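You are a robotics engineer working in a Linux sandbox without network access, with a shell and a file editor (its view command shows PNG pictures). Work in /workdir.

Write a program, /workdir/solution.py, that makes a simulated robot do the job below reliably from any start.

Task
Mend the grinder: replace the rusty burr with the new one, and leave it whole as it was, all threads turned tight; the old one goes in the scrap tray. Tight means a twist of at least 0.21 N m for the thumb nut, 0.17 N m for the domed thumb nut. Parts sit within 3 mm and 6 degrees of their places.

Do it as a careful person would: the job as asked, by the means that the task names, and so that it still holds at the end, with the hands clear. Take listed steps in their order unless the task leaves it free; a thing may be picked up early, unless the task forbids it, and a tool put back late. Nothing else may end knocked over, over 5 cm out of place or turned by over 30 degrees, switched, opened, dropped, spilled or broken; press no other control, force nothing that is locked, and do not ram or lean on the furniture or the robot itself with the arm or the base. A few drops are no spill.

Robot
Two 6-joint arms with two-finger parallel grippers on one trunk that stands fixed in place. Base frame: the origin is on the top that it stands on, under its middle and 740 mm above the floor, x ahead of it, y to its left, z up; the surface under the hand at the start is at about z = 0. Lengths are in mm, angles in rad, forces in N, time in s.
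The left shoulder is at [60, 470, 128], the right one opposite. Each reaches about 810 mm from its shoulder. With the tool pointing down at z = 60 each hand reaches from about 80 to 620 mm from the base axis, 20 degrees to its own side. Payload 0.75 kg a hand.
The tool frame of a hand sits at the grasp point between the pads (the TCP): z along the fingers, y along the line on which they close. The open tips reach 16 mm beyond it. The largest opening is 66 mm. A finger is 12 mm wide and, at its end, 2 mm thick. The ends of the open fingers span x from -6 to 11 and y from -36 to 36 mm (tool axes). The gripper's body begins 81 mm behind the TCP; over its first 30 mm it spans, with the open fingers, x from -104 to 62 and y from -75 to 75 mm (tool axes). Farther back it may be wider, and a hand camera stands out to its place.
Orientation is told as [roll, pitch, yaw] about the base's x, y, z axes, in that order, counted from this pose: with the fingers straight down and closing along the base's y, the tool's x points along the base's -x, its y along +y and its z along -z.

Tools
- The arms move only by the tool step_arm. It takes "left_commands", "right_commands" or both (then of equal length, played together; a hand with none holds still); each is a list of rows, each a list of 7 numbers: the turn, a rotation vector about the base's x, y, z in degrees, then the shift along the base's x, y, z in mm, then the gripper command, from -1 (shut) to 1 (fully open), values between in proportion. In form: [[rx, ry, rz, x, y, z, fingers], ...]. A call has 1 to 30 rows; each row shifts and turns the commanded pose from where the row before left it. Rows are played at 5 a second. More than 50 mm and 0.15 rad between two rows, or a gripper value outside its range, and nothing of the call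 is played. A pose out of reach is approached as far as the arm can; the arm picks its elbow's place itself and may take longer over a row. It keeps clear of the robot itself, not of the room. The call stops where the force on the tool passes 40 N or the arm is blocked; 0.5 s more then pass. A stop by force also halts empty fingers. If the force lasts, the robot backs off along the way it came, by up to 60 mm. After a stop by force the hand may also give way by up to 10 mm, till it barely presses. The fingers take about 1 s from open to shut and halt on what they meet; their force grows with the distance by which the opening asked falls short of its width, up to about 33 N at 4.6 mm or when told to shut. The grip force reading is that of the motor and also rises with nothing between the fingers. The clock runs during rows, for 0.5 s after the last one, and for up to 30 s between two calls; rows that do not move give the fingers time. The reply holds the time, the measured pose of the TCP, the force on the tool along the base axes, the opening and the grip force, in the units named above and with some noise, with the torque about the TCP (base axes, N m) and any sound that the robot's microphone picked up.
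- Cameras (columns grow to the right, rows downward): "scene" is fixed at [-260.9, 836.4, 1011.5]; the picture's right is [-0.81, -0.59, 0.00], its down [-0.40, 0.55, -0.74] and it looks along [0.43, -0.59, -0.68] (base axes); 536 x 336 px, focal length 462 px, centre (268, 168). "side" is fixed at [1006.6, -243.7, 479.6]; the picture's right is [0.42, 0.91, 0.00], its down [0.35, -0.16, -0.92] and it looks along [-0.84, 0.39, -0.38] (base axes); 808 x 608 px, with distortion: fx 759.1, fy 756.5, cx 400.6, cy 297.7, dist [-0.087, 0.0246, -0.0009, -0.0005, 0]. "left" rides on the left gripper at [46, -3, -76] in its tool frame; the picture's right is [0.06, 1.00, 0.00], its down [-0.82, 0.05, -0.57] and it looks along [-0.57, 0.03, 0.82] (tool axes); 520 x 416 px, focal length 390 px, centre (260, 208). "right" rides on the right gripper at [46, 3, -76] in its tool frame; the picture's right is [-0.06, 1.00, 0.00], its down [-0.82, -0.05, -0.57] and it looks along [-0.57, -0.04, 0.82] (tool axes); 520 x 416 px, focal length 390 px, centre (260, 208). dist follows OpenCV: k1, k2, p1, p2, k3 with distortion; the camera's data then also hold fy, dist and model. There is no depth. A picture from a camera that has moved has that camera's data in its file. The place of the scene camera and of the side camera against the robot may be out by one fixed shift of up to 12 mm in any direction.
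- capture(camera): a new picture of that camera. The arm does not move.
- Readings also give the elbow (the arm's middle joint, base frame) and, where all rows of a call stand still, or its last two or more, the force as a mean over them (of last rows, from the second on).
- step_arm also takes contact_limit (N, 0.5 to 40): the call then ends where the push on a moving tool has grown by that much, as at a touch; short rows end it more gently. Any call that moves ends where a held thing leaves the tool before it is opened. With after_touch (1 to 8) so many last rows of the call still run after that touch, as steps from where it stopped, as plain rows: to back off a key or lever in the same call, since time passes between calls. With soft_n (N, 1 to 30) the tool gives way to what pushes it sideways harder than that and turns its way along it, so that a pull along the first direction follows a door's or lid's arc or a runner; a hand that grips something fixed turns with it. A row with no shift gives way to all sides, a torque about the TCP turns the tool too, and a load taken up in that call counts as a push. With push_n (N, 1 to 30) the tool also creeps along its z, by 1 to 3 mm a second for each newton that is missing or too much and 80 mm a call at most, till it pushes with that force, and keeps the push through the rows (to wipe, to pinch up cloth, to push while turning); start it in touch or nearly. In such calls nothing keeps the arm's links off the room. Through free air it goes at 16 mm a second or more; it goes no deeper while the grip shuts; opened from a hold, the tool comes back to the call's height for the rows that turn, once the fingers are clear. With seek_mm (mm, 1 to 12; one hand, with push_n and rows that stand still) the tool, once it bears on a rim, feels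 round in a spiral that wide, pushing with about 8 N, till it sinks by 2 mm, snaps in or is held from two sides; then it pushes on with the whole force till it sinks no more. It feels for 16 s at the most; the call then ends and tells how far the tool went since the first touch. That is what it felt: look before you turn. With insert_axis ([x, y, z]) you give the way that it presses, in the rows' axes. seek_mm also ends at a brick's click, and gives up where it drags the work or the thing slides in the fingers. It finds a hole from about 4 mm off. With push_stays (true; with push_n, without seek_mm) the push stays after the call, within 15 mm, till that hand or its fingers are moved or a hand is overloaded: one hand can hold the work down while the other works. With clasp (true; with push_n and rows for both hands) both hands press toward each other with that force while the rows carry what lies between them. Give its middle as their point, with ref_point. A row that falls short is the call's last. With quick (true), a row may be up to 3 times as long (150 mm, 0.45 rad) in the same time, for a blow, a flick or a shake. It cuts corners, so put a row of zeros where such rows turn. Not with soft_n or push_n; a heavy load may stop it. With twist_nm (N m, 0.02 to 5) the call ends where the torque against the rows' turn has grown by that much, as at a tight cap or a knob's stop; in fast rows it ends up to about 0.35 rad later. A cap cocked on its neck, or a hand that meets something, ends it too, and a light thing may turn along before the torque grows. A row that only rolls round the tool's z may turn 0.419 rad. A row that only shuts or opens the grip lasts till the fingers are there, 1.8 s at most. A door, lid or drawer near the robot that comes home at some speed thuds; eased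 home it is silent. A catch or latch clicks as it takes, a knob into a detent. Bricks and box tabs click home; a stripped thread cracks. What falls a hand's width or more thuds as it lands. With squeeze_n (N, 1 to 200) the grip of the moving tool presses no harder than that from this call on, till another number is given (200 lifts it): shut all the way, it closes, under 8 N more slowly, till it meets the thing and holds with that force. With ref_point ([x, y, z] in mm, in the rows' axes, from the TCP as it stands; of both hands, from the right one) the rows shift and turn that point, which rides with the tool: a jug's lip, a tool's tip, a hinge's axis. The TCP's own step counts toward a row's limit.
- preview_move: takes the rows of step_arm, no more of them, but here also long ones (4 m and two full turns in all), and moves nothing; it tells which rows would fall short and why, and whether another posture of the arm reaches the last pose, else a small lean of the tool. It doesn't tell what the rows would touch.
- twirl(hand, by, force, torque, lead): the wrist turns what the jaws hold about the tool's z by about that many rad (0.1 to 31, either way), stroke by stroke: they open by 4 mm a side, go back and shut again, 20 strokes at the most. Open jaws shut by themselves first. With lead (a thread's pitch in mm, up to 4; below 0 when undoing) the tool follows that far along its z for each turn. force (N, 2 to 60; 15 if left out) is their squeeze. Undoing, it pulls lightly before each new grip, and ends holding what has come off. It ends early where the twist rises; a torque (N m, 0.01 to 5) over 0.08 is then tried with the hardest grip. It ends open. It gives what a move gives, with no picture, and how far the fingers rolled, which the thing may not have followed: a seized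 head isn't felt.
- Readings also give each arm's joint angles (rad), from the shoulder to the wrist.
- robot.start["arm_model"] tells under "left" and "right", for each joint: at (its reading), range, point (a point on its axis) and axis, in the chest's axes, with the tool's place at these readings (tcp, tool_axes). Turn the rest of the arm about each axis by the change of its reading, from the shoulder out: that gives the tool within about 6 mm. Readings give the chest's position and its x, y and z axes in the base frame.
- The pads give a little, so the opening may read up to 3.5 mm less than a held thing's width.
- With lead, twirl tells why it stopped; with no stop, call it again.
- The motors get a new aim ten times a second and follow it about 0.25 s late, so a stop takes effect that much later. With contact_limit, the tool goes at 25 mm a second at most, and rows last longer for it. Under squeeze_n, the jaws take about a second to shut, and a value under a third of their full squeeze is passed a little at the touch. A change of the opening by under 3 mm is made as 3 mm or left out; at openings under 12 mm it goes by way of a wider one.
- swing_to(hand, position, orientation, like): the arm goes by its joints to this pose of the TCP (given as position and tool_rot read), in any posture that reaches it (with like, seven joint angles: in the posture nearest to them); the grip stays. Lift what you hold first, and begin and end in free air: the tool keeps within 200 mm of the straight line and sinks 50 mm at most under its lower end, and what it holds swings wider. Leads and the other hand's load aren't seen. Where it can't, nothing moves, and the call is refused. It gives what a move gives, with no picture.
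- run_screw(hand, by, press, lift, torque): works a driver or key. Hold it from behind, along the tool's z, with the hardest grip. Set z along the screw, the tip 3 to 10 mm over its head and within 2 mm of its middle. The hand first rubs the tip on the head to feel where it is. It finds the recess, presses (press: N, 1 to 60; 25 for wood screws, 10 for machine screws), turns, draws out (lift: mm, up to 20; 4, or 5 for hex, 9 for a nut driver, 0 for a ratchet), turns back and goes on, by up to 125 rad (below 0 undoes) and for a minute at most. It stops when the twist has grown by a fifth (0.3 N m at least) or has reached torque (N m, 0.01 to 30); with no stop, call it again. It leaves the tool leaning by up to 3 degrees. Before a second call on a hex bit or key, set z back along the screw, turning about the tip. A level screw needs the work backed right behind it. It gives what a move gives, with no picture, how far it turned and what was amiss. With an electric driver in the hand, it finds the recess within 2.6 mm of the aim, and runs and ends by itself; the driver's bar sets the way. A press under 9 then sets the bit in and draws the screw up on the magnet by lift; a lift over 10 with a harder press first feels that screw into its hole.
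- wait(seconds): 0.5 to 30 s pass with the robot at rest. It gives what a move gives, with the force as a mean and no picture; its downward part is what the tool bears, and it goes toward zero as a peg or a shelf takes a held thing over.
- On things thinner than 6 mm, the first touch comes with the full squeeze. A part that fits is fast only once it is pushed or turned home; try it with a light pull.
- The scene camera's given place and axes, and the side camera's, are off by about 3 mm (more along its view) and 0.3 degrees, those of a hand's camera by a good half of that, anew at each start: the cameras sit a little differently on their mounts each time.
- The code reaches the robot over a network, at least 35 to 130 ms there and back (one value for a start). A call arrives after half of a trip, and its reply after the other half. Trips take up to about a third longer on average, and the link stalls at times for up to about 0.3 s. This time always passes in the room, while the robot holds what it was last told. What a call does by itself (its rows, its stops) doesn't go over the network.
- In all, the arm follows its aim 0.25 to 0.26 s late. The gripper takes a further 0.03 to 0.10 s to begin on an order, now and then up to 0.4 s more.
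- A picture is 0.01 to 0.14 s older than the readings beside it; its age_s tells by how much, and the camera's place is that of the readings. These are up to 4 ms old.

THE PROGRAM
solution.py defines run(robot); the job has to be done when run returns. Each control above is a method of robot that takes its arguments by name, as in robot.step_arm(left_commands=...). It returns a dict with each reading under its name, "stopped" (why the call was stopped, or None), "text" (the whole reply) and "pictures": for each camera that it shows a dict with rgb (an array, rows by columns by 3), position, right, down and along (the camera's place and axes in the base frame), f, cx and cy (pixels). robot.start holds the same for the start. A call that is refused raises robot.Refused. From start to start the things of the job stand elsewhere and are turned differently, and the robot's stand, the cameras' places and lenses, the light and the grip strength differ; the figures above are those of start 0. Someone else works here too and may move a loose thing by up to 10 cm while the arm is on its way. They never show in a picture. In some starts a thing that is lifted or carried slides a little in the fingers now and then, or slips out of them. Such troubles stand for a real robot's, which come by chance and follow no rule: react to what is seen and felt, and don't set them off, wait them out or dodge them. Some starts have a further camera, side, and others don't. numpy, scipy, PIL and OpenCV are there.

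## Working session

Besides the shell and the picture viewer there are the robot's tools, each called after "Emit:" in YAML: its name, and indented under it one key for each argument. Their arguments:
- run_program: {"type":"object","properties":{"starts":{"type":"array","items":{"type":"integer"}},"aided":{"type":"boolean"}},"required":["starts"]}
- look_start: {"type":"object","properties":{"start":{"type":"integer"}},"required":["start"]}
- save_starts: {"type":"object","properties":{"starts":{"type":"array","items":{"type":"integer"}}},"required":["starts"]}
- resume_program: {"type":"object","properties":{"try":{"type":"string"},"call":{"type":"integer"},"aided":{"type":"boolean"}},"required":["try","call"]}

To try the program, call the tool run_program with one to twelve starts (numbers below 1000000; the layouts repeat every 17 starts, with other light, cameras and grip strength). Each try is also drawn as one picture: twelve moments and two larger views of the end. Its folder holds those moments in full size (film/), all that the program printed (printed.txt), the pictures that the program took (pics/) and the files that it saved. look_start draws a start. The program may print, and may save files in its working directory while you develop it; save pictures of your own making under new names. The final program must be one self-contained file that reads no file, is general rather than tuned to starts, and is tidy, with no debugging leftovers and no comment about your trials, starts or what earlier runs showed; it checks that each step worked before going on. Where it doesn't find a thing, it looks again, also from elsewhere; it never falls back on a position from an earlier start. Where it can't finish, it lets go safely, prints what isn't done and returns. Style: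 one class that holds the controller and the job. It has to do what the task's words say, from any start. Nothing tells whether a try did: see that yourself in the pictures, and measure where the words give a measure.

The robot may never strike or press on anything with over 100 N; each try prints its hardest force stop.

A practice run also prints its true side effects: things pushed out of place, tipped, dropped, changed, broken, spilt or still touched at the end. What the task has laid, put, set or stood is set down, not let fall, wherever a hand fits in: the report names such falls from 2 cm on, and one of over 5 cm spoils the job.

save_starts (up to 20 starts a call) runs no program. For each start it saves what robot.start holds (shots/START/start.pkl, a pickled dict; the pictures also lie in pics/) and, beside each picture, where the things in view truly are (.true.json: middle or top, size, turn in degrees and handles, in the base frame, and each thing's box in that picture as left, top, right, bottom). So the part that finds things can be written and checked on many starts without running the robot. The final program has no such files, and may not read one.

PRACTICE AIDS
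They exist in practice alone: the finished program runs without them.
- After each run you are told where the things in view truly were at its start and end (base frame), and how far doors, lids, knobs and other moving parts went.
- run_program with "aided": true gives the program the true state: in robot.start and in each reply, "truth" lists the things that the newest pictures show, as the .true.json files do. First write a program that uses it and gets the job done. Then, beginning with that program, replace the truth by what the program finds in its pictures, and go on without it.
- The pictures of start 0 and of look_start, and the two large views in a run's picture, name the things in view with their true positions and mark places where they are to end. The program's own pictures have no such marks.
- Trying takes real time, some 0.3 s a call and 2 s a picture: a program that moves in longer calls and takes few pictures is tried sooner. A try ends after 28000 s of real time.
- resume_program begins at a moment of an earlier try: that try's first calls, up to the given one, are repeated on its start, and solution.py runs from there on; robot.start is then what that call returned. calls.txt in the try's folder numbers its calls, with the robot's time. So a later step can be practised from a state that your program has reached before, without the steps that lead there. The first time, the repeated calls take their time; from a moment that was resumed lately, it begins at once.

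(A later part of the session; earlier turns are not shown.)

```bash
cd /workdir && cat dev/dbg.py dev/off.py dev/ed.py l.sh e.sh m.sh; ls runs | tail -30
```

```text
import sys,pickle,os,time,glob,traceback,shutil
for k in ('OMP_NUM_THREADS','OPENBLAS_NUM_THREADS','MKL_NUM_THREADS'): os.environ[k]='1'
sys.path.insert(0,'/workdir')
from core import *
import core
cv2.setNumThreads(1)
np.set_printoptions(precision=2,suppress=True,linewidth=200)
TRUE={'body':'spice grinder body','new burr':'new burr','rusty burr':'rusty burr','ring':'grinding ring','hopper':'grinder hopper','crank':'grinder crank','first nut':'thumb nut','second nut':'thumb nut','domed nut':'domed thumb nut','tray':'scrap tray','board':'grey work board'}
def overlay(job,view,names=None,s=1.5,gamma=0.65):
    im=cv2.resize((255*(view.rgb[:,:,::-1]/255.)**gamma).astype(np.uint8),None,fx=s,fy=s,interpolation=cv2.INTER_CUBIC)
    names=names or job.known()
    if not names: return im
    seen=job.edges_in(view,names)
    if len(seen.points):
        off,st=crossings(view,seen,4); hit=(st*np.exp(-off**2/2)).sum(1)>0.25
        for p,k in zip(seen.pixels,hit): cv2.circle(im,tuple(int(round(a*16)) for a in (p+.5)*s-.5),13,(0,255,0) if k else (0,0,255),-1,cv2.LINE_AA,4)
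    return im
def snapshot(job):
    return dict(reply={k:v for k,v in job.reply.items() if k not in('pictures','text','arm_model')},things={n:(t.on,t.pose.copy(),t.known) for n,t in job.things.items()},cov=job.covariance.astype(np.float32))
def f1(v): return '['+' '.join('%.1f'%a for a in v)+']'
class Spy:
    def __init__(s,robot): s.r=robot; s.calls=0; s.truth=None; s.start=robot.start; s.Refused=robot.Refused; s.wait=0
    def call(s,name,**k):
        t=time.time(); s.calls+=1
        try: r=getattr(s.r,name)(**k)
        finally: s.wait+=time.time()-t
        if r.get('truth'): s.truth=r['truth']
        return r
    def step_arm(s,**k): s.last=k; return s.call('step_arm',**k)
    def swing_to(s,**k): return s.call('swing_to',**k)
    def capture(s,**k): return s.call('capture',**k)
class Halt(BaseException): pass
def brief(a):
    if isinstance(a,np.ndarray): return f1(a[:3,3]) if a.shape==(4,4) else f1(a) if a.ndim==1 else '..'
    if isinstance(a,float): return '%.2f'%a
    if isinstance(a,(str,int,bool,type(None))): return str(a)
    if isinstance(a,tuple): return '('+','.join(map(brief,a))+')'
    return '_'
def traced(name):
    def f(s,*a,**k):
        s.log('> %s(%s)'%(name,', '.join(map(brief,a)))); s.depth+=1
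        try: r=getattr(GrinderRepair,name)(s,*a,**k)
        except Setback as e:
            s.flush()
            if not hasattr(e,'told'): e.told=1; s.log('!! SETBACK %s'%e)
            raise
        finally: s.depth-=1
        if r is not None and not isinstance(r,Record): s.log('< %s = %s'%(name,brief(r)))
        return r
    return f
class Dev(GrinderRepair):
    limit=4500; until=None; most_setbacks=12
    def __init__(s,robot):
        s.n=0; s.depth=0; s.view=None; s.out=open('log.txt','w',buffering=1); s.t0=time.time(); s.done=0; s.setbacks=0
        for d in 'os': os.makedirs(d,exist_ok=True)
        shutil.copy('/workdir/core.py','core_used.py')
        robot=Spy(robot)
        if robot.start['clock']>1:
            key='%.1f_%.1f'%(robot.start['clock'],robot.start['left_position'][0]+robot.start['right_position'][1])
            p=sorted(glob.glob('/workdir/runs/*/ckpt_*_%s.pkl'%key))[0]; c=pickle.load(open(p,'rb'))
            super().__init__(Record(start=c['start'])); s.robot=robot; s.reply=robot.start; robot.start=c['start']; robot.calls=c['calls']
            for n,(on,pose,known) in c['things'].items(): t=s.things[n]; t.on,t.pose,t.known=on,pose,known
            s.covariance=c['cov'].astype(float)
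            for h in HANDS: s.arms[h].__dict__.update(c['arms'][h].__dict__)
            s.__dict__.update(c['more']); s.resumed=True; print('resumed',p)
        else: super().__init__(robot); s.resumed=False
        pickle.dump(dict(robot.start),open('s/start.pkl','wb'))
    def log(s,t): s.out.write('%6.1f %s%s\n'%(s.reply['clock'],' '*s.depth,t))
    def find_fingers(s,hand):
        if not s.resumed: super().find_fingers(hand)
    def fix_aim(s,hand):
        if s.resumed and not s.n_played: return
        r=s.reply; a=s.where(hand); extra=[l[:150] for l in r['text'].split('\n') if l and not l.startswith(('left_','right_','chest','clock','stops so far'))] if s.robot.calls>2 else ''
        super().fix_aim(hand); s.log('fix_aim %s T%.2f %s %s'%(f1(gap(a,s.where(hand))[:3]),r[hand+'_wrist_torque'][2],'REFUSED' if r is s.reply else s.reply['stopped'] or '',extra))
    n_played=0
    def as_view(s,hand,picture):
        s.flush()
        v=super().as_view(hand,picture); s.n+=1; v.n=s.n; v.rec=dict(n=s.n,hand=hand,picture=picture,before=snapshot(s),truth=s.robot.truth); s.view=v; v.depth=s.depth; return v
    def errors(s,v):
        out=[]
        for n,tn in TRUE.items():
            T=[t for t in v.rec['truth'] or () if t['name']==tn]
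            if T and s.things[n].known and len(v.hits.get(n,()))>8 and (n=='body' or s.things[n].on!='body' or n==getattr(s,'focus',0) ) and n!='board':
                m=s.middle(n); t=min(T,key=lambda t:np.linalg.norm(t['centre']-m)); e=m-t['centre']
                if n=='body': e=s.where(n)[:3,3]-np.r_[t['centre'][:2],90]
                if n in('body',getattr(s,'focus',0)) or np.linalg.norm(e)>3:
                    per=s.things[n].shape.period
                    out.append('%s%s'%(n,f1(e))+(' y%.1f'%np.degrees(wrap(yaw_of(s.where(n))-np.radians(t['yaw']),per)) if per else '')+(' t%.0f/%.0f'%(np.degrees(tilt_of(s.where(n))),t.get('tilt',0)) if n!='body' else ''))
        return '  ERR '+'; '.join(out) if out else ''
    def flush(s):
        v,s.view=s.view,None
        if v is None: return
        v.rec['after']=snapshot(s); pickle.dump(v.rec,open('s/%03d.pkl'%v.n,'wb'))
        im=overlay(s,v); cv2.putText(im,'%d %s t=%.0f'%(v.n,v.hand,s.reply['clock']),(5,18),0,0.6,(0,255,255),1); cv2.imwrite('o/%03d.jpg'%v.n,im,[1,90])
        e=gap(frame(),s.things[v.hand].pose)
        s.log('#%d %s arm%s%s '%(v.n,v.hand[0],f1(e[:3]),f1(np.degrees(e[3:])))+' '.join('%s:%d/%.2f'%(k.replace(' ','_'),len(a),support([v],[k])[0]) for k,a in v.hits.items() if len(a))+s.errors(v))
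    def play(s,hand,poses=(),opening=None,rest=0,**k):
        s.flush()
        s.n_played+=1
        if s.reply['clock']>s.limit: raise Halt('time')
        try: return super().play(hand,poses,opening,rest,**k)
        finally:
            r=s.reply; w=s.where(hand)
            extra=[l[:150] for l in r['text'].split('\n') if l and not l.startswith(('left','right','chest','clock','stops so far'))]
            s.log('. %s%d %s y%.0f l%.0f F%s T%.2f w%.1f%s %s'%(hand[0],len(poses)+rest,f1(w[:3,3]),np.degrees(yaw_of(w)),180-np.degrees(tilt_of(w)),f1(r[hand+'_force']),r[hand+'_wrist_torque'][2],r[hand+'_grip_width'],' '+str({a:round(float(b),2) for a,b in k.items()}) if k else '',extra or ''))
    def glide(s,hand,*goals,**k):
        r=super().glide(hand,*goals,**k); m=gap(goals[-1],s.where(hand))
        s.out.seek(s.out.tell()-1); s.out.write(' miss%s%s\n'%(f1(m[:3]),f1(np.degrees(m[3:])))); return r
    def match(s,view,name,poses,reach):
        t=time.process_time(); r=super().match(view,name,poses,reach)
        s.log('match %s n=%d reach %d %.1fs: '%(name,len(poses),reach,time.process_time()-t)+' '.join('%.2f%s'%(g.score,f1(carry(g.pose,s.things[name].shape.middle))) for g in r[:3])); return r
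    def plan(s,name,target):
        t=time.process_time(); r=super().plan(name,target)
        if r: w=s.where(name)@r[1]; s.log('plan %s %.1fs: %s yaw %.0f lean %.0f'%(name,time.process_time()-t,r[0],np.degrees(yaw_of(w)),180-np.degrees(tilt_of(w))))
        else: s.log('plan %s %.1fs: none'%(name,time.process_time()-t))
        return r
    def steps(s): return super().steps()[s.done:s.until]
    def recover(s):
        s.setbacks+=1
        if s.setbacks>s.most_setbacks: raise Halt('setbacks')
        return traced('recover')(s)
    def attempt(s,text,step,*a):
        s.flush(); s.focus=a[0] if a else None
        if s.robot.calls:
            if not text.startswith('withdraw'): s.play('left',rest=1) if not s.arms['left'].idle else s.play('right',rest=1) if not s.arms['right'].idle else None
            key='%.1f_%.1f'%(s.reply['clock'],s.reply['left_position'][0]+s.reply['right_position'][1])
            more={k:v for k,v in s.__dict__.items() if k in('keep_off','tightened','handled','done','n') or k in getattr(s,'KEEP',())}
            pickle.dump(dict(snapshot(s),start=dict(s.robot.start),arms=s.arms,more=more,calls=s.robot.calls),open('ckpt_%02d_%s.pkl'%(s.done,key),'wb'))
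        s.log('==== step %d call %d wall %.0f cpu %.0f: %s'%(s.done,s.robot.calls,time.time()-s.t0,time.process_time(),text))
        r=super().attempt(text,step,*a); s.done+=1
        return r
    def go(s):
        try: s.run()
        except Halt as e: print('HALT',e)
        except Exception: t=traceback.format_exc(); s.log(t); print('CRASH step',s.done,t[-500:])
        finally:
            s.flush(); t='END steps %d clock %.0f calls %d pics %d wall %.0f cpu %.0f'%(s.done,s.reply['clock'],s.robot.calls,s.n,time.time()-s.t0,time.process_time()); s.log(t); print(t)
for n in 'search examine hover view_of find_grinder find_board follow forget go_home travel approach take lift sink let_go set_down bring insert line_up catch_thread comes_free stroke_range unscrew screw_on tighten back_off put_away lower_away settle bed_down'.split():
    if hasattr(GrinderRepair,n): setattr(Dev,n,traced(n))
import sys,glob; sys.path.insert(0,'/workdir/dev')
from dbg import *
def folder(run): return sorted(glob.glob('/workdir/runs/%s'%run) or glob.glob('/workdir/runs/%s*'%run))[-1]
def record(run,n): return pickle.load(open(folder(run)+'/s/%03d.pkl'%n,'rb'))
def restore(run,n,when='after',cls=GrinderRepair):
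    st=pickle.load(open(folder(run)+'/s/start.pkl','rb')); r=record(run,n); snap=r[when]
    j=cls(Record(start=st)); j.reply=snap['reply']
    for name,(on,pose,known) in snap['things'].items():
        t=j.things[name]; t.on,t.pose,t.known=on,pose.copy(),known
    j.covariance=snap['cov'].astype(float)
    v=j.as_view(r['hand'],r['picture']); v.truth=r['truth']
    return j,v
def ray(j,v,uv,name):
    cam=inverse(j.where(name))@j.where(v.hand+' camera')
    return cam[:3,3],cam[:3,:3]@np.r_[(np.array(uv,float)-v.centre)/v.f,1]
def on_plane(j,v,uv,name,z):
    e,d=ray(j,v,uv,name); return e+d*(z-e[2])/d[2]
def zoom(j,v,names,centre,half,s):
    c=project(v,j.where(v.hand+' camera'),centre); x0,y0=np.clip(np.round(c-half).astype(int),0,v.size-2*np.array(half)*np.ones(2,int))
    hx,hy=np.array(half)*np.ones(2,int)
    im=cv2.resize((255*(v.rgb[y0:y0+2*hy,x0:x0+2*hx,::-1]/255.)**.65).astype(np.uint8),None,fx=s,fy=s,interpolation=cv2.INTER_CUBIC)
    if names:
        seen=j.edges_in(v,names,spacing=3.5)
        for p in seen.pixels: cv2.circle(im,tuple(int(round(a*16)) for a in (p-(x0,y0)+.5)*s-.5),14,(0,255,0),-1,cv2.LINE_AA,4)
    cv2.putText(im,'%d,%d'%(x0,y0),(4,16),0,.5,(0,255,255),1)
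    return im
def sheet(ims,c):
    H=max(i.shape[0] for i in ims); W=max(i.shape[1] for i in ims)
    ims=[np.pad(i,((0,H-i.shape[0]),(0,W-i.shape[1]),(0,0))) for i in ims]
    while len(ims)%c: ims.append(ims[0]*0)
    cv2.imwrite('/workdir/v/a.png',np.vstack([np.hstack(ims[r:r+c]) for r in range(0,len(ims),c)]))
def sub(f,a,b,n=1):
    f='/workdir/'+f; s=open(f).read(); assert s.count(a)>=1,(f,a); assert n==0 or s.count(a)==1,('many',f,a); open(f,'w').write(s.replace(a,b))
def between(f,a,b,new):
    f='/workdir/'+f; s=open(f).read(); i=s.index(a); k=s.index(b,i+1) if b else len(s); open(f,'w').write(s[:i]+new+s[k:])
#!/bin/bash
# l.sh run [from to] : log without plain moves
f=$(ls -d /workdir/runs/$1 | tail -1)/log.txt
awk -v a=${2:-0} -v b=${3:-99999} '$1+0>=a && $1+0<=b' $f | grep -vE "${X:-^ *[0-9.]+ +(\. |> travel|> go_home|> settle|> view_of|> forget|> bed_down)}" | cut -c1-${W:-200}
#!/bin/bash
# e.sh run from to : moves and errors, compact
X="${X:-> travel|> go_home|> forget|> bed_down|> settle|stroke_range|> view_of}" W=900 /workdir/l.sh "$@" | sed -E 's/ +/ /g; s/ arm\[[^]]*\]\[[^]]*\]//; s/ (board|tray|peg):[0-9]+\/[0-9.]+//g; s/\{.squeeze_n.: ([0-9]+)[.0-9]*\}/sq\1/' | if [ -n "$K" ]; then python3 -c "
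import sys,re
k='$K'.split(',')
for l in sys.stdin:
    l=re.sub(r' ([a-z_]+):\d+/[\d.]+',lambda m:m.group(0) if m.group(1) in k else '',l.rstrip())
    if 'ERR' in l:
        a,b=l.split('ERR'); l=a+'E'+';'.join(x for x in b.split(';') if x.split('[')[0].strip().replace(' ','_') in k)
    print(l)"; else cat; fi | cut -c1-${C:-160}
#!/bin/bash
# m.sh run cols scale n n n
cd /workdir; python3 - "$@" <<'P'
import sys,glob,cv2,numpy as np
d=sorted(glob.glob('runs/%s*'%sys.argv[1]))[-1]; c=int(sys.argv[2]); s=float(sys.argv[3])
ims=[cv2.resize(cv2.imread('%s/o/%03d.jpg'%(d,int(n))),None,fx=s,fy=s,interpolation=cv2.INTER_AREA) for n in sys.argv[4:]]
while len(ims)%c: ims.append(ims[0]*0)
cv2.imwrite('v/a.png',np.vstack([np.hstack(ims[r:r+c]) for r in range(0,len(ims),c)]))
P
015_start0
015_start3
016_start0
016_start10
016_start11
016_start3
017_start0
017_start1
017_start11
017_start13
017_start14
017_start15
017_start2
017_start3
017_start4
017_start5
017_start6
017_start9
018_start0
018_start1
018_start10
018_start11
018_start13
018_start15
018_start2
018_start3
018_start4
018_start5
018_start6
018_start9
```

```bash
cd /workdir && ls runs/018_start0; grep -n "SETBACK\|== " runs/018_start0/log.txt | cut -c1-200
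```

```text
calls.txt
ckpt_00_2.8_178.0.pkl
ckpt_01_141.2_98.3.pkl
ckpt_02_260.3_74.8.pkl
ckpt_03_314.6_125.9.pkl
ckpt_04_460.7_15.3.pkl
ckpt_05_617.1_-29.9.pkl
ckpt_06_686.5_-149.6.pkl
ckpt_07_761.8_199.7.pkl
ckpt_08_832.3_102.0.pkl
ckpt_09_916.1_-127.3.pkl
ckpt_10_1064.2_270.4.pkl
ckpt_11_1200.9_-128.1.pkl
core_used.py
film
film.png
log.txt
o
pics
printed.txt
s
solution.py
7:   2.8 ==== step 0 call 3 wall 3 cpu 1: find the things
148: 141.2 ==== step 1 call 46 wall 183 cpu 23: take off the domed nut
220: 260.3 ==== step 2 call 99 wall 381 cpu 27: take off the crank
262: 314.6 ==== step 3 call 125 wall 446 cpu 30: take off the second nut
385: 460.7 ==== step 4 call 227 wall 743 cpu 37: take off the first nut
510: 617.1 ==== step 5 call 331 wall 1047 cpu 44: take off the hopper
564: 686.5 ==== step 6 call 365 wall 1135 cpu 48: take off the ring
619: 761.8 ==== step 7 call 404 wall 1227 cpu 51: put the rusty burr in the tray
671: 832.3 ==== step 8 call 439 wall 1330 cpu 53: put on the new burr
733: 916.1 ==== step 9 call 485 wall 1446 cpu 58: put on the ring
755: 944.3    !! SETBACK stopped in row 11 (right hand): the held thing left the tool; the commanded pose is now the measured one
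917:1064.2 ==== step 10 call 561 wall 1623 cpu 67: put on the hopper
941:1092.1  !! SETBACK the hopper sits badly in the fingers
1035:1200.9 ==== step 11 call 637 wall 1814 cpu 77: put on the first nut
1065:1225.2    !! SETBACK stopped in row 7 (left hand): the held thing left the tool; the commanded pose is now the measured one
1288:1396.4   !! SETBACK the first nut has shifted in the fingers
1463:1592.3    !! SETBACK the first nut has shifted in the fingers
1629:1798.0  !! SETBACK the first nut doesn't catch its thread
```

```bash
cd /workdir && K=body,ring C=170 ./e.sh 018_start0 916 1064 | head -120
```

```text
 916.1 . l1 [306.4 -13.5 210.6] y-54 l5 F[5.1 -10.0 4.1] T0.04 w41.9
 916.1 ==== step 9 call 485 wall 1446 cpu 58: put on the ring
 916.1 > bring(ring, _)
 916.1 plan ring 0.2s: right yaw 85 lean 5
 916.1 > take(right, ring, [-1.6 1.1 25.1])
 916.1 > approach(right, ring, _, 20)
 922.5 . l28 [277.7 431.6 303.0] y-0 l1 F[-1.2 -1.2 -2.3] T0.01 w41.9 miss[-2.3 -0.8 13.0][-0.2 -1.1 -0.1]
 928.6 . r27 [444.1 -85.4 70.4] y86 l5 F[0.4 1.0 -0.4] T0.01 w66.0 miss[-3.3 -3.4 -11.7][-0.8 0.5 0.2]
 928.6 #153 r ring:207/0.82 E ring[3.3 2.4 -0.3] t1/0
 931.1 . r8 [447.9 -81.5 66.5] y85 l6 F[-1.6 -1.7 -2.8] T-0.01 w66.0 miss[0.7 0.3 -0.6][0.1 0.2 0.0]
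 931.1 #154 r ring:194/0.83 E ring[3.3 2.4 -0.3] t1/0
 933.7 . r9 [447.5 -81.9 49.0] y85 l5 F[0.0 -1.3 -2.6] T0.02 w66.0 miss[0.3 -0.1 -2.1][-0.1 0.1 -0.1]
 933.7 #155 r ring:253/0.81 E ring[3.3 2.4 -0.3] t1/0
 936.4 . r9 [447.6 -82.1 38.9] y85 l6 F[5.5 6.1 0.6] T0.03 w66.0 miss[0.3 -0.3 1.7][0.2 -0.2 0.0]
 936.4 #156 r ring:272/0.83 E ring[3.3 2.4 -0.3] t1/0
 938.8 . r8 [447.1 -81.9 37.1] y85 l6 F[5.4 5.3 -1.0] T0.01 w66.0 miss[-0.2 -0.1 -0.1][-0.0 -0.1 0.0]
 940.3 . r1 [447.0 -81.8 37.2] y85 l6 F[4.9 5.3 0.5] T0.02 w53.6 sq200
 940.3 > lift(right, ring)
 944.3 fix_aim [-0.1 0.0 -0.1] T0.04 ["right joints allow a turn about the tool's z of: [3.84, -2.269]", 'stopped in row 11 (right hand): the held thing left the tool; th
 944.3 . r12 [445.8 -81.4 59.4] y85 l6 F[7.8 8.6 1.0] T-0.04 w0.0
 944.3 !! SETBACK stopped in row 11 (right hand): the held thing left the tool; the commanded pose is now the measured one
 944.3 > recover()
 944.3 > put_away(right)
 944.3 > lower_away(right)
 944.3 > back_off(right)
 945.2 . r1 [445.8 -81.5 59.4] y85 l6 F[8.2 7.7 0.4] T-0.02 w0.0
 946.8 . r1 [445.5 -81.4 59.3] y85 l6 F[7.6 9.1 1.9] T-0.01 w66.0
 949.6 . r11 [445.9 -82.2 74.9] y86 l6 F[-1.8 -1.6 -1.8] T0.01 w66.0 miss[0.1 -0.8 0.5][-0.0 -0.1 0.2]
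 953.8 . r18 [449.2 -78.1 205.2] y85 l7 F[13.2 12.4 8.3] T-0.04 w66.0 miss[3.6 3.5 0.2][0.0 -0.1 -0.1]
 953.8 > search(ring, [446.0 -83.1 43.9])
 958.4 . r20 [394.0 -110.7 236.0] y47 l0 F[12.8 12.0 7.7] T0.01 w66.0 miss[1.0 0.0 2.4][0.0 0.0 0.2]
 958.4 > follow(_, body)
 958.4 match body n=1 reach 4 0.2s: 0.44[307.6 -7.9 92.0]
 958.4 match body n=11 reach 64 0.1s: 0.45[308.1 -6.9 92.0] 0.40[307.6 -7.9 92.0] 0.38[308.9 -7.7 92.0]
 958.4 match ring n=180 reach 44 0.5s: 0.58[444.7 -84.5 21.7] 0.45[548.5 -114.8 26.4] 0.41[446.3 -83.8 21.6]
 958.4 match ring n=60 reach 6 0.1s: 0.61[444.7 -84.5 21.7] 0.61[445.2 -84.8 21.7] 0.35[445.2 -84.8 21.7]
 958.4 > examine(ring, [444.7 -84.5 21.7], 0.66)
 958.4 #157 r body:80/0.41 E body[3.1 2.0 0.0] y0.5
 963.6 . r16 [441.7 -108.7 120.4] y91 l0 F[4.8 4.5 0.7] T-0.01 w66.0 miss[-3.4 -2.5 0.0][0.1 -0.0 0.1]
 963.6 match ring n=130 reach 44 0.4s: 0.63[445.6 -84.6 21.7] 0.42[443.7 -87.2 28.1] 0.41[448.1 -86.5 28.1]
 963.6 match ring n=60 reach 6 0.1s: 0.63[445.6 -84.6 21.7] 0.43[444.8 -82.7 28.1] 0.40[446.5 -82.8 28.1]
 963.6 #158 r body:44/0.89 E body[2.7 2.1 0.0] y0.7
 968.2 . r16 [452.5 -105.7 119.0] y108 l0 F[-0.9 -0.9 -1.8] T0.02 w66.0 miss[0.2 -0.5 -1.4][-0.1 0.1 -0.1]
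 968.2 match ring n=1 reach 20 0.2s: 0.64[445.6 -84.6 21.7]
 968.2 match ring n=1 reach 20 0.0s: 0.38[446.1 -88.0 28.1]
 968.2 match ring n=1 reach 20 0.0s: 0.42[445.9 -83.9 28.1]
 968.2 match ring n=1 reach 20 0.0s: 0.41[447.4 -88.5 28.1]
 968.2 match ring n=1 reach 20 0.0s: 0.38[448.2 -89.0 28.1]
 968.2 match ring n=1 reach 20 0.0s: 0.43[448.3 -87.4 28.1]
 968.2 match ring n=1 reach 20 0.0s: 0.39[445.6 -84.6 21.7]
 968.2 match ring n=1 reach 20 0.0s: 0.36[446.2 -88.6 28.1]
 968.2 match ring n=1 reach 20 0.0s: 0.42[445.6 -88.6 28.1]
 968.2 match ring n=1 reach 20 0.0s: 0.40[445.8 -88.5 28.1]
 968.2 match ring n=1 reach 20 0.0s: 0.42[445.3 -88.9 28.1]
 968.2 match ring n=1 reach 20 0.0s: 0.41[448.3 -86.5 28.1]
 968.2 match ring n=1 reach 20 0.0s: 0.37[444.8 -82.8 28.1]
 968.2 match ring n=1 reach 20 0.0s: 0.38[447.6 -89.0 28.1]
 968.2 match ring n=1 reach 20 0.0s: 0.40[445.9 -88.7 28.1]
 968.2 match ring n=1 reach 20 0.0s: 0.24[446.6 -89.8 30.0]
 968.2 match ring n=1 reach 20 0.0s: 0.30[449.2 -84.4 33.5]
 968.2 match ring n=1 reach 20 0.0s: 0.36[446.2 -88.0 28.1]
 968.2 match ring n=1 reach 20 0.0s: 0.31[445.5 -90.2 33.5]
 968.2 match ring n=1 reach 20 0.0s: 0.25[447.4 -83.9 38.3]
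 968.2 match ring n=1 reach 20 0.0s: 0.28[448.2 -82.9 30.0]
 968.2 match ring n=1 reach 20 0.0s: 0.30[444.0 -82.0 30.0]
 968.2 match ring n=1 reach 20 0.0s: 0.24[451.1 -87.8 33.5]
 968.2 match ring n=1 reach 20 0.0s: 0.28[443.0 -83.6 30.0]
 968.2 match ring n=1 reach 20 0.0s: 0.27[447.4 -81.9 30.0]
 968.2 #159 r body:75/0.70 E body[2.4 2.0 0.0] y0.7
 977.3 . r35 [424.4 -77.0 117.3] y-18 l0 F[-3.7 -4.9 -4.1] T-0.02 w66.0 miss[-0.6 0.9 -3.1][-0.3 0.0 -0.0]
 977.3 match ring n=1 reach 20 0.2s: 0.58[445.6 -84.6 21.7]
 977.3 match ring n=1 reach 20 0.0s: 0.31[441.0 -81.4 28.1]
 977.3 match ring n=1 reach 20 0.0s: 0.42[443.7 -82.2 28.1]
 977.3 match ring n=1 reach 20 0.0s: 0.43[445.3 -84.0 28.1]
 977.3 match ring n=1 reach 20 0.0s: 0.50[444.9 -84.9 28.1]
 977.3 match ring n=1 reach 20 0.0s: 0.49[445.8 -83.7 28.1]
 977.3 match ring n=1 reach 20 0.0s: 0.34[445.6 -84.6 21.7]
 977.3 match ring n=1 reach 20 0.0s: 0.33[439.0 -82.2 28.1]
 977.3 match ring n=1 reach 20 0.0s: 0.33[439.5 -84.3 28.1]
 977.3 match ring n=1 reach 20 0.0s: 0.34[439.2 -83.2 28.1]
 977.3 match ring n=1 reach 20 0.0s: 0.35[441.2 -84.5 28.1]
 977.3 match ring n=1 reach 20 0.0s: 0.40[444.7 -83.3 28.1]
 977.3 match ring n=1 reach 20 0.0s: 0.32[440.4 -82.0 28.1]
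 977.3 match ring n=1 reach 20 0.0s: 0.43[444.3 -84.9 28.1]
 977.3 match ring n=1 reach 20 0.0s: 0.39[442.3 -85.4 28.1]
 977.3 match ring n=1 reach 20 0.0s: 0.23[448.4 -87.7 30.0]
 977.3 match ring n=1 reach 20 0.0s: 0.26[445.0 -80.2 33.5]
 977.3 match ring n=1 reach 20 0.0s: 0.39[443.2 -85.9 28.1]
 977.3 match ring n=1 reach 20 0.0s: 0.19[441.2 -81.4 33.5]
 977.3 match ring n=1 reach 20 0.0s: 0.17[443.0 -80.4 38.3]
 977.3 match ring n=1 reach 20 0.0s: 0.22[448.2 -85.6 30.0]
 977.3 match ring n=1 reach 20 0.0s: 0.25[441.7 -82.9 30.0]
 977.3 match ring n=1 reach 20 0.0s: 0.33[447.2 -82.7 33.5]
 977.3 match ring n=1 reach 20 0.0s: 0.25[447.8 -83.5 30.0]
 977.3 match ring n=1 reach 20 0.0s: 0.21[449.4 -84.5 30.0]
 977.3 #160 r ring:145/0.73 E ring[6.1 1.4 -4.9] t11/0
 985.7 . r33 [449.0 -107.4 116.8] y91 l0 F[10.0 10.2 3.6] T0.00 w66.0 miss[0.7 -0.2 0.9][0.3 -0.2 0.1]
 985.7 #161 r body:34/0.87 ring:158/0.68 E body[2.1 2.1 0.0] y0.6; ring[5.1 2.8 -2.5] t9/0
 989.4 . r14 [450.1 -105.5 118.9] y97 l0 F[2.3 2.8 0.0] T0.02 w66.0 miss[0.5 0.2 0.7][-0.0 0.1 0.0]
 989.4 < examine = True
 989.4 < search = True
 989.4 > bring(ring, _)
 989.4 plan ring 0.2s: right yaw 0 lean 5
 989.4 > take(right, ring, [1.9 0.0 25.1])
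 989.4 > approach(right, ring, _, 20)
 989.4 #162 r body:44/0.90 ring:157/0.73 E body[2.0 2.1 0.0] y0.6; ring[6.3 3.0 -0.4] t0/0
 997.3 . r31 [449.5 -85.7 81.7] y1 l5 F[-0.4 -0.6 -1.7] T0.01 w66.0 miss[-0.6 -1.7 -0.4][0.1 -0.1 0.1]
 997.3 #163 r ring:153/0.82 E ring[4.2 2.7 -0.3] t0/0
 999.9 . r9 [447.6 -84.4 66.5] y0 l5 F[3.4 3.8 -0.6] T-0.02 w66.0 miss[-0.4 -0.1 -0.6][0.1 0.0 -0.1]
 999.9 #164 r ring:203/0.86 E ring[4.1 2.8 -0.3] t1/0
1002.6 . r9 [447.0 -84.6 52.0] y0 l6 F[6.8 7.6 0.5] T-0.02 w66.0 miss[-0.8 -0.4 0.7][0.1 0.0 -0.0]
1002.6 #165 r ring:238/0.84 E ring[4.1 2.8 -0.2] t1/0
1005.2 . r9 [446.6 -85.4 38.7] y0 l6 F[-2.5 -1.6 -2.1] T0.05 w66.0 miss[-1.1 -1.2 1.4][-0.1 0.1 -0.1]
1005.2 #166 r ring:272/0.87 E ring[4.0 2.9 -0.2] t1/0
1007.7 . r8 [447.2 -84.0 37.1] y0 l6 F[7.0 7.7 0.4] T-0.02 w66.0 miss[-0.5 0.1 -0.2][-0.0 0.2 -0.0]
1009.2 . r1 [447.7 -84.2 37.1] y0 l6 F[6.5 6.9 0.8] T0.00 w53.6 sq200
1009.2 > lift(right, ring)
1012.3 . r12 [447.9 -84.3 58.0] y0 l6 F[-1.0 -2.0 -2.6] T0.04 w53.6 miss[0.2 -0.1 -1.1][-0.3 0.1 -0.0]
1012.3 < bring = right
1012.3 > insert(right, ring)
```

```bash
cd /workdir && X="match|> travel|> go_home|> forget|> bed_down|> settle|stroke_range|> view_of" K=body,hopper C=170 ./e.sh 018_start0 1064 1125 | head -60; echo; X="match|> travel|> go_home|> forget|> bed_down|> settle|stroke_range|> view_of" K=body,first_nut C=170 ./e.sh 018_start0 1200 1230 | head -60
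```

```text
1064.2 . r1 [308.7 -3.6 218.0] y59 l6 F[-1.5 -3.6 -2.2] T0.03 w65.5
1064.2 ==== step 10 call 561 wall 1623 cpu 67: put on the hopper
1064.2 > bring(hopper, _)
1064.2 plan hopper 1.2s: left yaw -78 lean 10
1064.2 > take(left, hopper, [0.2 0.7 45.6])
1064.2 > approach(left, hopper, _, 20)
1071.4 . r27 [279.5 -431.3 299.9] y0 l1 F[3.8 1.3 2.1] T-0.02 w65.5 miss[-0.5 1.1 9.9][0.1 -0.7 0.1]
1076.7 . l23 [282.3 151.5 97.3] y-79 l9 F[-1.2 1.0 -2.6] T-0.02 w65.8 miss[-1.7 3.2 -5.2][0.5 0.5 -0.2]
1076.7 #182 l body:180/0.60 hopper:404/0.89 E body[2.8 1.9 0.0] y0.3; hopper[2.9 3.5 -0.8] y0.3 t0/0
1079.5 . l9 [285.2 148.9 87.8] y-78 l10 F[1.8 -1.1 0.9] T-0.04 w65.8 miss[1.2 0.3 0.3][-0.2 -0.1 0.3]
1079.5 #183 l body:126/0.65 hopper:421/0.88 E body[2.9 1.5 0.0] y0.2; hopper[2.9 3.7 -0.7] y0.4 t0/0
1082.2 . l9 [284.4 149.3 70.9] y-78 l10 F[2.4 -1.4 -1.5] T0.02 w65.8 miss[0.5 0.4 -0.5][-0.1 -0.0 -0.1]
1082.2 #184 l body:54/0.77 hopper:473/0.86 E body[2.9 1.0 0.0] y0.2; hopper[2.9 4.1 -0.8] y0.5 t0/0
1084.9 . l9 [282.9 149.8 57.1] y-78 l10 F[-1.0 -1.0 -0.6] T-0.05 w65.8 miss[-1.0 0.5 -0.3][0.2 -0.1 0.1]
1084.9 #185 l body:48/0.72 hopper:522/0.84 E body[2.7 0.7 0.0] y0.2; hopper[2.9 4.4 -0.8] y0.5 t0/0
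1087.4 . l8 [283.8 150.3 57.6] y-78 l10 F[0.4 -0.7 -0.6] T-0.03 w65.8 miss[-0.1 0.7 0.2][0.1 0.1 -0.1]
1089.1 . l1 [283.9 150.2 57.7] y-78 l10 F[1.3 -1.3 -0.8] T-0.03 w55.9 sq200
1089.1 > lift(left, hopper)
1092.1 . l12 [283.5 150.3 78.4] y-78 l10 F[-0.5 0.7 -2.8] T-0.01 w55.9 miss[-0.4 0.1 -1.3][0.3 0.3 0.1]
1092.1 < bring = left
1092.1 > insert(left, hopper)
1092.1 #186 l body:50/0.65 hopper:506/0.86 E body[2.8 0.7 0.0] y0.1; hopper[2.5 3.5 -0.9] y0.4 t0/0
1092.1 !! SETBACK the hopper sits badly in the fingers
1092.1 > recover()
1092.1 > put_away(left)
1092.1 > lift(left, hopper)
1095.5 . l12 [283.6 150.6 98.8] y-78 l9 F[-2.3 2.6 -4.4] T0.02 w55.9 miss[0.2 0.2 -1.8][0.1 0.2 0.1]
1095.5 > set_down(left, hopper, _)
1095.5 #187 l body:168/0.70 hopper:507/0.87 E body[2.9 1.0 0.0] y0.1; hopper[2.6 2.7 -0.3] y0.4 t0/1
1098.5 . l10 [282.6 155.1 86.2] y-78 l9 F[-1.0 1.8 -3.1] T0.06 w55.9 miss[-0.1 0.2 -1.7][0.2 0.2 0.1]
1098.5 #188 l body:63/0.72 hopper:507/0.87 E body[2.8 1.0 0.0] y0.1; hopper[2.6 2.3 -0.5] y0.1 t0/1
1101.6 . l11 [282.6 154.5 62.8] y-78 l10 F[-0.2 -0.4 -2.2] T0.00 w55.9 miss[-0.1 -0.3 -0.1][-0.2 0.1 -0.0]
1101.6 > sink(left, _, -16)
1104.2 . l10 [283.0 153.9 58.1] y-78 l10 F[-0.3 1.3 7.7] T-0.02 w55.6 miss[0.3 -0.9 5.8][-0.6 -0.4 -0.1]
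1104.2 < sink = False
1104.2 > let_go(left, hopper, None)
1105.0 . l1 [283.0 153.9 58.1] y-78 l10 F[0.6 -1.1 -2.2] T0.02 w55.6
1106.1 . l1 [283.0 153.8 58.2] y-78 l10 F[0.2 -1.2 0.1] T0.00 w65.8
1108.7 . l10 [282.7 153.8 74.1] y-78 l10 F[-0.6 0.9 -2.1] T0.03 w65.8 miss[-0.3 -0.0 -0.1][-0.0 -0.0 -0.0]
1108.7 #189 l body:56/0.73 hopper:466/0.86 E body[2.7 0.4 0.0] y0.1; hopper[2.0 3.6 -0.6] y0.8 t1/0
1111.8 . l11 [282.8 154.1 103.8] y-78 l10 F[-1.0 0.5 -0.2] T-0.02 w65.8 miss[-0.2 0.2 0.6][-0.1 0.1 0.1]
1111.8 > lower_away(left)
1111.8 > back_off(left)
1111.8 #190 l body:238/0.68 hopper:360/0.85 E body[2.9 0.5 0.0] y0.1; hopper[2.0 3.4 -0.5] y0.7 t1/0
1112.9 . l1 [282.6 153.5 104.0] y-78 l10 F[-0.4 0.2 -1.0] T0.00 w65.8
1113.8 . l1 [282.7 153.4 104.1] y-78 l10 F[-0.1 0.1 -0.4] T-0.02 w65.8
1116.6 . l11 [283.1 153.1 119.1] y-78 l10 F[-0.1 -0.2 -1.5] T0.02 w65.8 miss[0.6 -0.6 0.3][0.1 -0.0 -0.0]
1119.6 . l12 [284.5 152.0 204.3] y-78 l10 F[1.5 -1.6 -0.3] T0.03 w65.8 miss[2.0 -1.7 -0.7][-0.0 0.1 0.1]
1119.6 > bring(hopper, _)
1119.6 plan hopper 1.4s: left yaw -85 lean 10
1119.6 > take(left, hopper, [0.3 0.7 45.6])
1119.6 > approach(left, hopper, _, 20)
1124.4 . l14 [281.5 154.1 104.5] y-85 l10 F[1.3 -2.4 1.3] T-0.04 w65.8 miss[-1.4 0.5 1.8][-0.0 -0.2 -0.2]
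1124.4 #191 l body:234/0.66 hopper:342/0.88 E body[2.8 0.5 0.0] y0.1; hopper[2.1 3.4 -0.3] y0.6 t1/0

1200.9 . l1 [307.3 -9.4 235.3] y-24 l11 F[-1.1 1.3 -2.9] T0.00 w66.0
1200.9 ==== step 11 call 637 wall 1814 cpu 77: put on the first nut
1200.9 > bring(first nut, _)
1200.9 plan first nut 0.0s: left yaw 39 lean 1
1200.9 > take(left, first nut, [0.0 0.0 24.0])
1200.9 > approach(left, first nut, _, 20)
1206.8 . l26 [400.7 115.4 85.1] y39 l1 F[2.0 -2.0 -0.8] T-0.03 w36.9 miss[-3.0 4.1 3.8][-0.3 -0.3 -0.1]
1206.8 #212 l first_nut:98/0.85 E first nut[3.2 3.4 -0.3] t2/0
1209.7 . l10 [403.0 110.8 66.9] y39 l1 F[3.4 -3.3 0.4] T-0.01 w36.9 miss[-0.9 -0.4 0.6][-0.0 0.1 0.1]
1209.7 #213 l first_nut:112/0.84 E first nut[3.3 3.4 -0.3] t2/0
1212.5 . l10 [403.0 111.2 50.0] y38 l2 F[3.4 -5.4 0.9] T0.01 w36.9 miss[-0.9 0.0 -0.3][-0.1 0.0 -0.1]
1212.5 #214 l first_nut:127/0.80 E first nut[3.4 3.5 -0.3] t2/0
1215.2 . l9 [403.9 110.8 37.8] y39 l2 F[-0.8 1.2 -0.6] T0.02 w36.9 miss[-0.0 -0.4 1.5][-0.1 -0.1 0.1]
1215.2 #215 l first_nut:139/0.78 E first nut[3.4 3.5 -0.3] t2/0
1217.7 . l8 [403.7 112.0 35.8] y38 l2 F[-5.1 6.8 -2.3] T-0.05 w36.9 miss[-0.2 0.8 -0.5][0.1 0.1 -0.0]
1218.7 . l1 [403.3 111.8 36.1] y38 l2 F[-5.9 6.7 -0.3] T-0.04 w25.0 sq200
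1218.7 > lift(left, first nut)
1221.7 . l12 [402.6 111.4 57.1] y38 l2 F[2.5 -3.6 0.7] T0.04 w25.0 miss[-0.7 -0.4 -1.0][-0.1 0.1 -0.0]
1221.7 < bring = left
1221.7 > catch_thread(left, first nut)
1221.7 > line_up(left, first nut, _)
1221.7 #216 l first_nut:95/0.74 E first nut[3.7 4.1 -0.8] t3/1
1225.2 fix_aim [0.2 -0.8 4.9] T0.01 ["left joints allow a turn about the tool's z of: [4.363, -1.571]", 'heard: thud', 'stopped in row 7 (left hand): the held thing left 
1225.2 . l28 [406.1 107.4 192.0] y39 l1 F[-10.8 12.8 -7.4] T-0.03 w0.0
1225.2 !! SETBACK stopped in row 7 (left hand): the held thing left the tool; the commanded pose is now the measured one
1225.2 > recover()
1225.2 > put_away(left)
1225.2 > lower_away(left)
1225.2 > back_off(left)
1226.0 . l1 [406.7 107.1 195.9] y39 l1 F[-11.9 12.9 -7.8] T-0.02 w0.0
1227.4 . l1 [406.9 106.7 195.9] y39 l1 F[2.2 -2.1 2.7] T0.05 w36.9
```

```bash
cd /workdir && X="match|> travel|> go_home|> forget|> bed_down|> settle|stroke_range|> view_of" K=body,first_nut C=170 ./e.sh 018_start0 1290 1400 | head -90
```

```text
1296.6 . l32 [309.6 52.2 171.3] y-37 l7 F[4.7 -7.5 2.1] T-0.01 w26.8 miss[1.9 -3.2 1.4][-0.1 0.1 0.1]
1296.6 #228 l body:146/0.75 first_nut:117/0.70 E body[3.2 2.5 0.0] y0.2; first nut[2.1 1.8 -4.5] t1/177
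1299.4 . l9 [306.8 55.4 160.6] y-37 l7 F[1.5 -2.4 0.6] T-0.01 w26.8 miss[-0.8 0.2 0.8][-0.0 -0.0 -0.2]
1299.4 > hover(left, first nut, _, 11.50)
1299.4 #229 l body:149/0.87 first_nut:118/0.74 E body[3.1 2.4 0.0] y0.2; first nut[2.7 2.2 -3.7] t0/176
1301.9 . l8 [306.8 55.8 153.4] y-37 l7 F[3.0 -5.5 1.4] T-0.03 w26.8 miss[-0.7 0.7 1.1][-0.1 -0.1 -0.0]
1301.9 > follow(_, first nut)
1301.9 #230 l body:147/0.85 first_nut:119/0.68 E body[3.2 2.3 0.0] y0.3; first nut[2.4 2.3 -3.9] t0/176
1305.1 . l8 [307.2 55.2 153.6] y-37 l7 F[-3.6 4.5 -3.2] T0.01 w26.8 miss[-0.3 0.1 1.2][-0.2 -0.2 -0.1]
1305.1 > follow(_, first nut)
1305.1 > sink(left, _, 0.00)
1305.1 #231 l body:150/0.86 first_nut:119/0.67 E body[3.3 2.4 0.0] y0.3; first nut[2.7 2.1 -3.8] t0/176
1308.4 . l9 [307.5 55.3 146.7] y-37 l7 F[3.7 -5.6 1.9] T-0.02 w26.8 miss[-0.0 0.1 -0.5][-0.1 -0.0 0.1]
1310.8 . l9 [307.3 55.4 140.2] y-37 l7 F[-3.2 3.9 -4.5] T0.02 w26.8 miss[-0.2 0.2 -0.7][-0.0 -0.1 -0.1]
1310.8 < sink = True
1317.2 . l29 [306.2 55.5 138.6] y-147 l7 F[5.6 -8.3 2.5] T0.01 w26.8 miss[-0.5 0.5 0.4][0.2 0.0 0.1]
1317.2 > comes_free(left)
1319.5 . l8 [305.6 55.8 144.4] y-146 l7 F[1.6 -3.5 0.7] T0.05 w26.8 miss[-0.6 0.3 0.3][0.1 0.1 0.2]
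1321.9 . l9 [306.1 55.9 152.2] y-147 l7 F[0.2 -1.1 -1.1] T0.01 w26.8 miss[-0.1 0.4 -0.4][0.1 0.1 0.1]
1321.9 < comes_free = True
1321.9 > line_up(left, first nut, _)
1321.9 > follow(_, first nut)
1321.9 #232 l body:158/0.85 first_nut:123/0.64 E body[3.7 2.5 0.0] y0.2; first nut[3.1 1.6 -4.9] t2/179
1327.9 . l22 [308.9 55.1 159.2] y-37 l8 F[-3.5 6.0 -4.0] T0.01 w26.8 miss[0.7 -0.1 0.3][-0.1 -0.1 0.1]
1327.9 > follow(_, first nut)
1327.9 > hover(left, first nut, _, 11.50)
1327.9 #233 l body:149/0.88 first_nut:126/0.67 E body[3.7 2.4 0.0] y0.1; first nut[3.3 2.3 -4.2] t1/177
1331.0 . l8 [308.4 55.2 151.4] y-36 l9 F[4.2 -6.8 1.8] T-0.02 w26.8 miss[-0.0 0.2 0.3][0.2 0.1 0.2]
1331.0 > sink(left, _, 0.00)
1331.0 #234 l body:148/0.90 first_nut:127/0.71 E body[3.7 2.4 0.0] y0.2; first nut[3.6 2.7 -3.7] t0/177
1334.0 . l10 [308.7 55.1 138.9] y-37 l9 F[5.9 -9.0 2.6] T0.00 w26.8 miss[0.4 0.0 -0.5][0.1 0.0 0.1]
1334.0 < sink = True
1340.4 . l29 [307.1 55.4 137.5] y-147 l9 F[4.0 -6.0 1.7] T0.03 w26.8 miss[0.3 0.5 0.6][0.2 -0.3 0.0]
1340.4 > comes_free(left)
1342.6 . l8 [307.0 55.8 143.6] y-147 l9 F[5.1 -8.6 3.5] T0.04 w26.8 miss[-0.1 0.3 0.6][0.1 -0.1 -0.0]
1345.0 . l9 [307.6 56.0 151.8] y-147 l10 F[-0.8 2.9 -2.3] T-0.04 w26.8 miss[0.5 0.5 0.3][0.1 -0.1 0.1]
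1345.0 < comes_free = True
1345.0 > line_up(left, first nut, _)
1345.0 #235 l body:156/0.86 first_nut:133/0.72 E body[4.0 2.5 0.0] y0.2; first nut[4.0 2.2 -4.4] t1/179
1351.2 . l26 [309.9 54.8 155.5] y-37 l10 F[7.2 -10.8 4.2] T-0.03 w26.8 miss[0.9 0.3 -1.8][-0.0 0.2 0.0]
1351.2 > hover(left, first nut, _, 11.50)
1351.2 #236 l body:147/0.92 first_nut:133/0.73 E body[3.9 2.4 0.0] y0.1; first nut[3.9 2.5 -3.4] t1/178
1354.6 . l12 [309.5 54.7 148.6] y-37 l11 F[2.4 -1.7 -0.9] T-0.03 w26.8 miss[0.3 0.3 -0.8][-0.2 0.1 0.1]
1354.6 > sink(left, _, 0.00)
1354.6 #237 l body:149/0.91 first_nut:133/0.75 E body[3.9 2.4 0.0] y0.1; first nut[4.2 2.6 -3.9] t0/177
1357.5 . l10 [310.0 54.4 137.6] y-37 l11 F[4.9 -8.3 2.6] T-0.01 w26.8 miss[0.8 0.1 -0.2][0.1 -0.1 0.0]
1357.5 < sink = True
1364.0 . l29 [306.8 55.7 135.3] y-147 l12 F[-0.5 2.5 -2.9] T-0.02 w26.8 miss[0.2 1.5 -0.3][0.3 -0.3 0.1]
1364.0 > comes_free(left)
1366.2 . l8 [306.7 56.7 140.0] y-146 l12 F[5.6 -9.5 2.7] T0.04 w26.8 miss[-0.1 1.0 -0.8][0.1 0.0 0.1]
1368.6 . l9 [305.7 56.7 149.0] y-147 l12 F[-2.1 2.8 -3.1] T-0.04 w26.8 miss[-1.1 1.0 -0.3][0.2 -0.2 0.0]
1368.6 < comes_free = True
1368.6 > line_up(left, first nut, _)
1368.6 > follow(_, first nut)
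1368.6 #238 l body:154/0.88 first_nut:137/0.70 E body[4.1 2.4 0.0] y0.1; first nut[4.6 2.2 -4.3] t1/179
1375.3 . l26 [308.8 54.1 155.3] y-36 l12 F[6.2 -10.7 3.3] T0.00 w26.8 miss[-0.9 -0.8 -0.3][0.0 -0.1 0.2]
1375.3 > hover(left, first nut, _, 11.50)
1375.3 #239 l body:149/0.92 first_nut:136/0.75 E body[4.1 2.4 0.0] y0.1; first nut[4.2 3.1 -3.7] t1/178
1378.6 . l12 [310.5 55.2 149.4] y-37 l13 F[6.2 -7.6 2.8] T-0.02 w26.8 miss[0.8 0.3 1.4][-0.1 0.0 -0.1]
1378.6 > sink(left, _, 0.00)
1378.6 #240 l body:150/0.92 first_nut:136/0.75 E body[4.1 2.4 0.0] y0.1; first nut[4.0 2.8 -3.6] t0/178
1382.2 . l13 [310.4 55.3 141.5] y-36 l13 F[1.2 -2.5 -0.7] T0.05 w26.8 miss[0.6 0.3 -1.4][0.1 0.1 0.1]
1385.4 . l13 [309.9 55.5 135.7] y-37 l13 F[4.0 -6.7 1.3] T-0.03 w26.8 miss[0.1 0.5 -0.8][-0.0 0.0 -0.0]
1385.4 < sink = True
1391.8 . l29 [308.8 55.8 134.8] y-146 l14 F[6.0 -8.1 2.1] T0.08 w25.0 miss[1.6 1.2 1.1][0.3 -0.4 0.3]
1391.8 > comes_free(left)
1394.0 . l8 [307.5 55.9 141.7] y-146 l14 F[1.7 -4.7 1.7] T0.08 w25.0 miss[-1.3 0.1 1.4][0.2 -0.3 0.1]
1396.4 . l9 [307.7 55.0 149.9] y-146 l14 F[4.4 -6.4 1.9] T0.04 w25.0 miss[-1.1 -0.8 1.1][0.1 -0.4 0.1]
1396.4 < comes_free = True
1396.4 > line_up(left, first nut, _)
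1396.4 > follow(_, first nut)
1396.4 #241 l body:152/0.88 first_nut:117/0.71 E body[4.3 2.4 0.0] y0.0; first nut[4.5 2.5 -3.7] t1/179
1396.4 !! SETBACK the first nut has shifted in the fingers
1396.4 > recover()
1396.4 > put_away(left)
1396.4 > lift(left, first nut)
```

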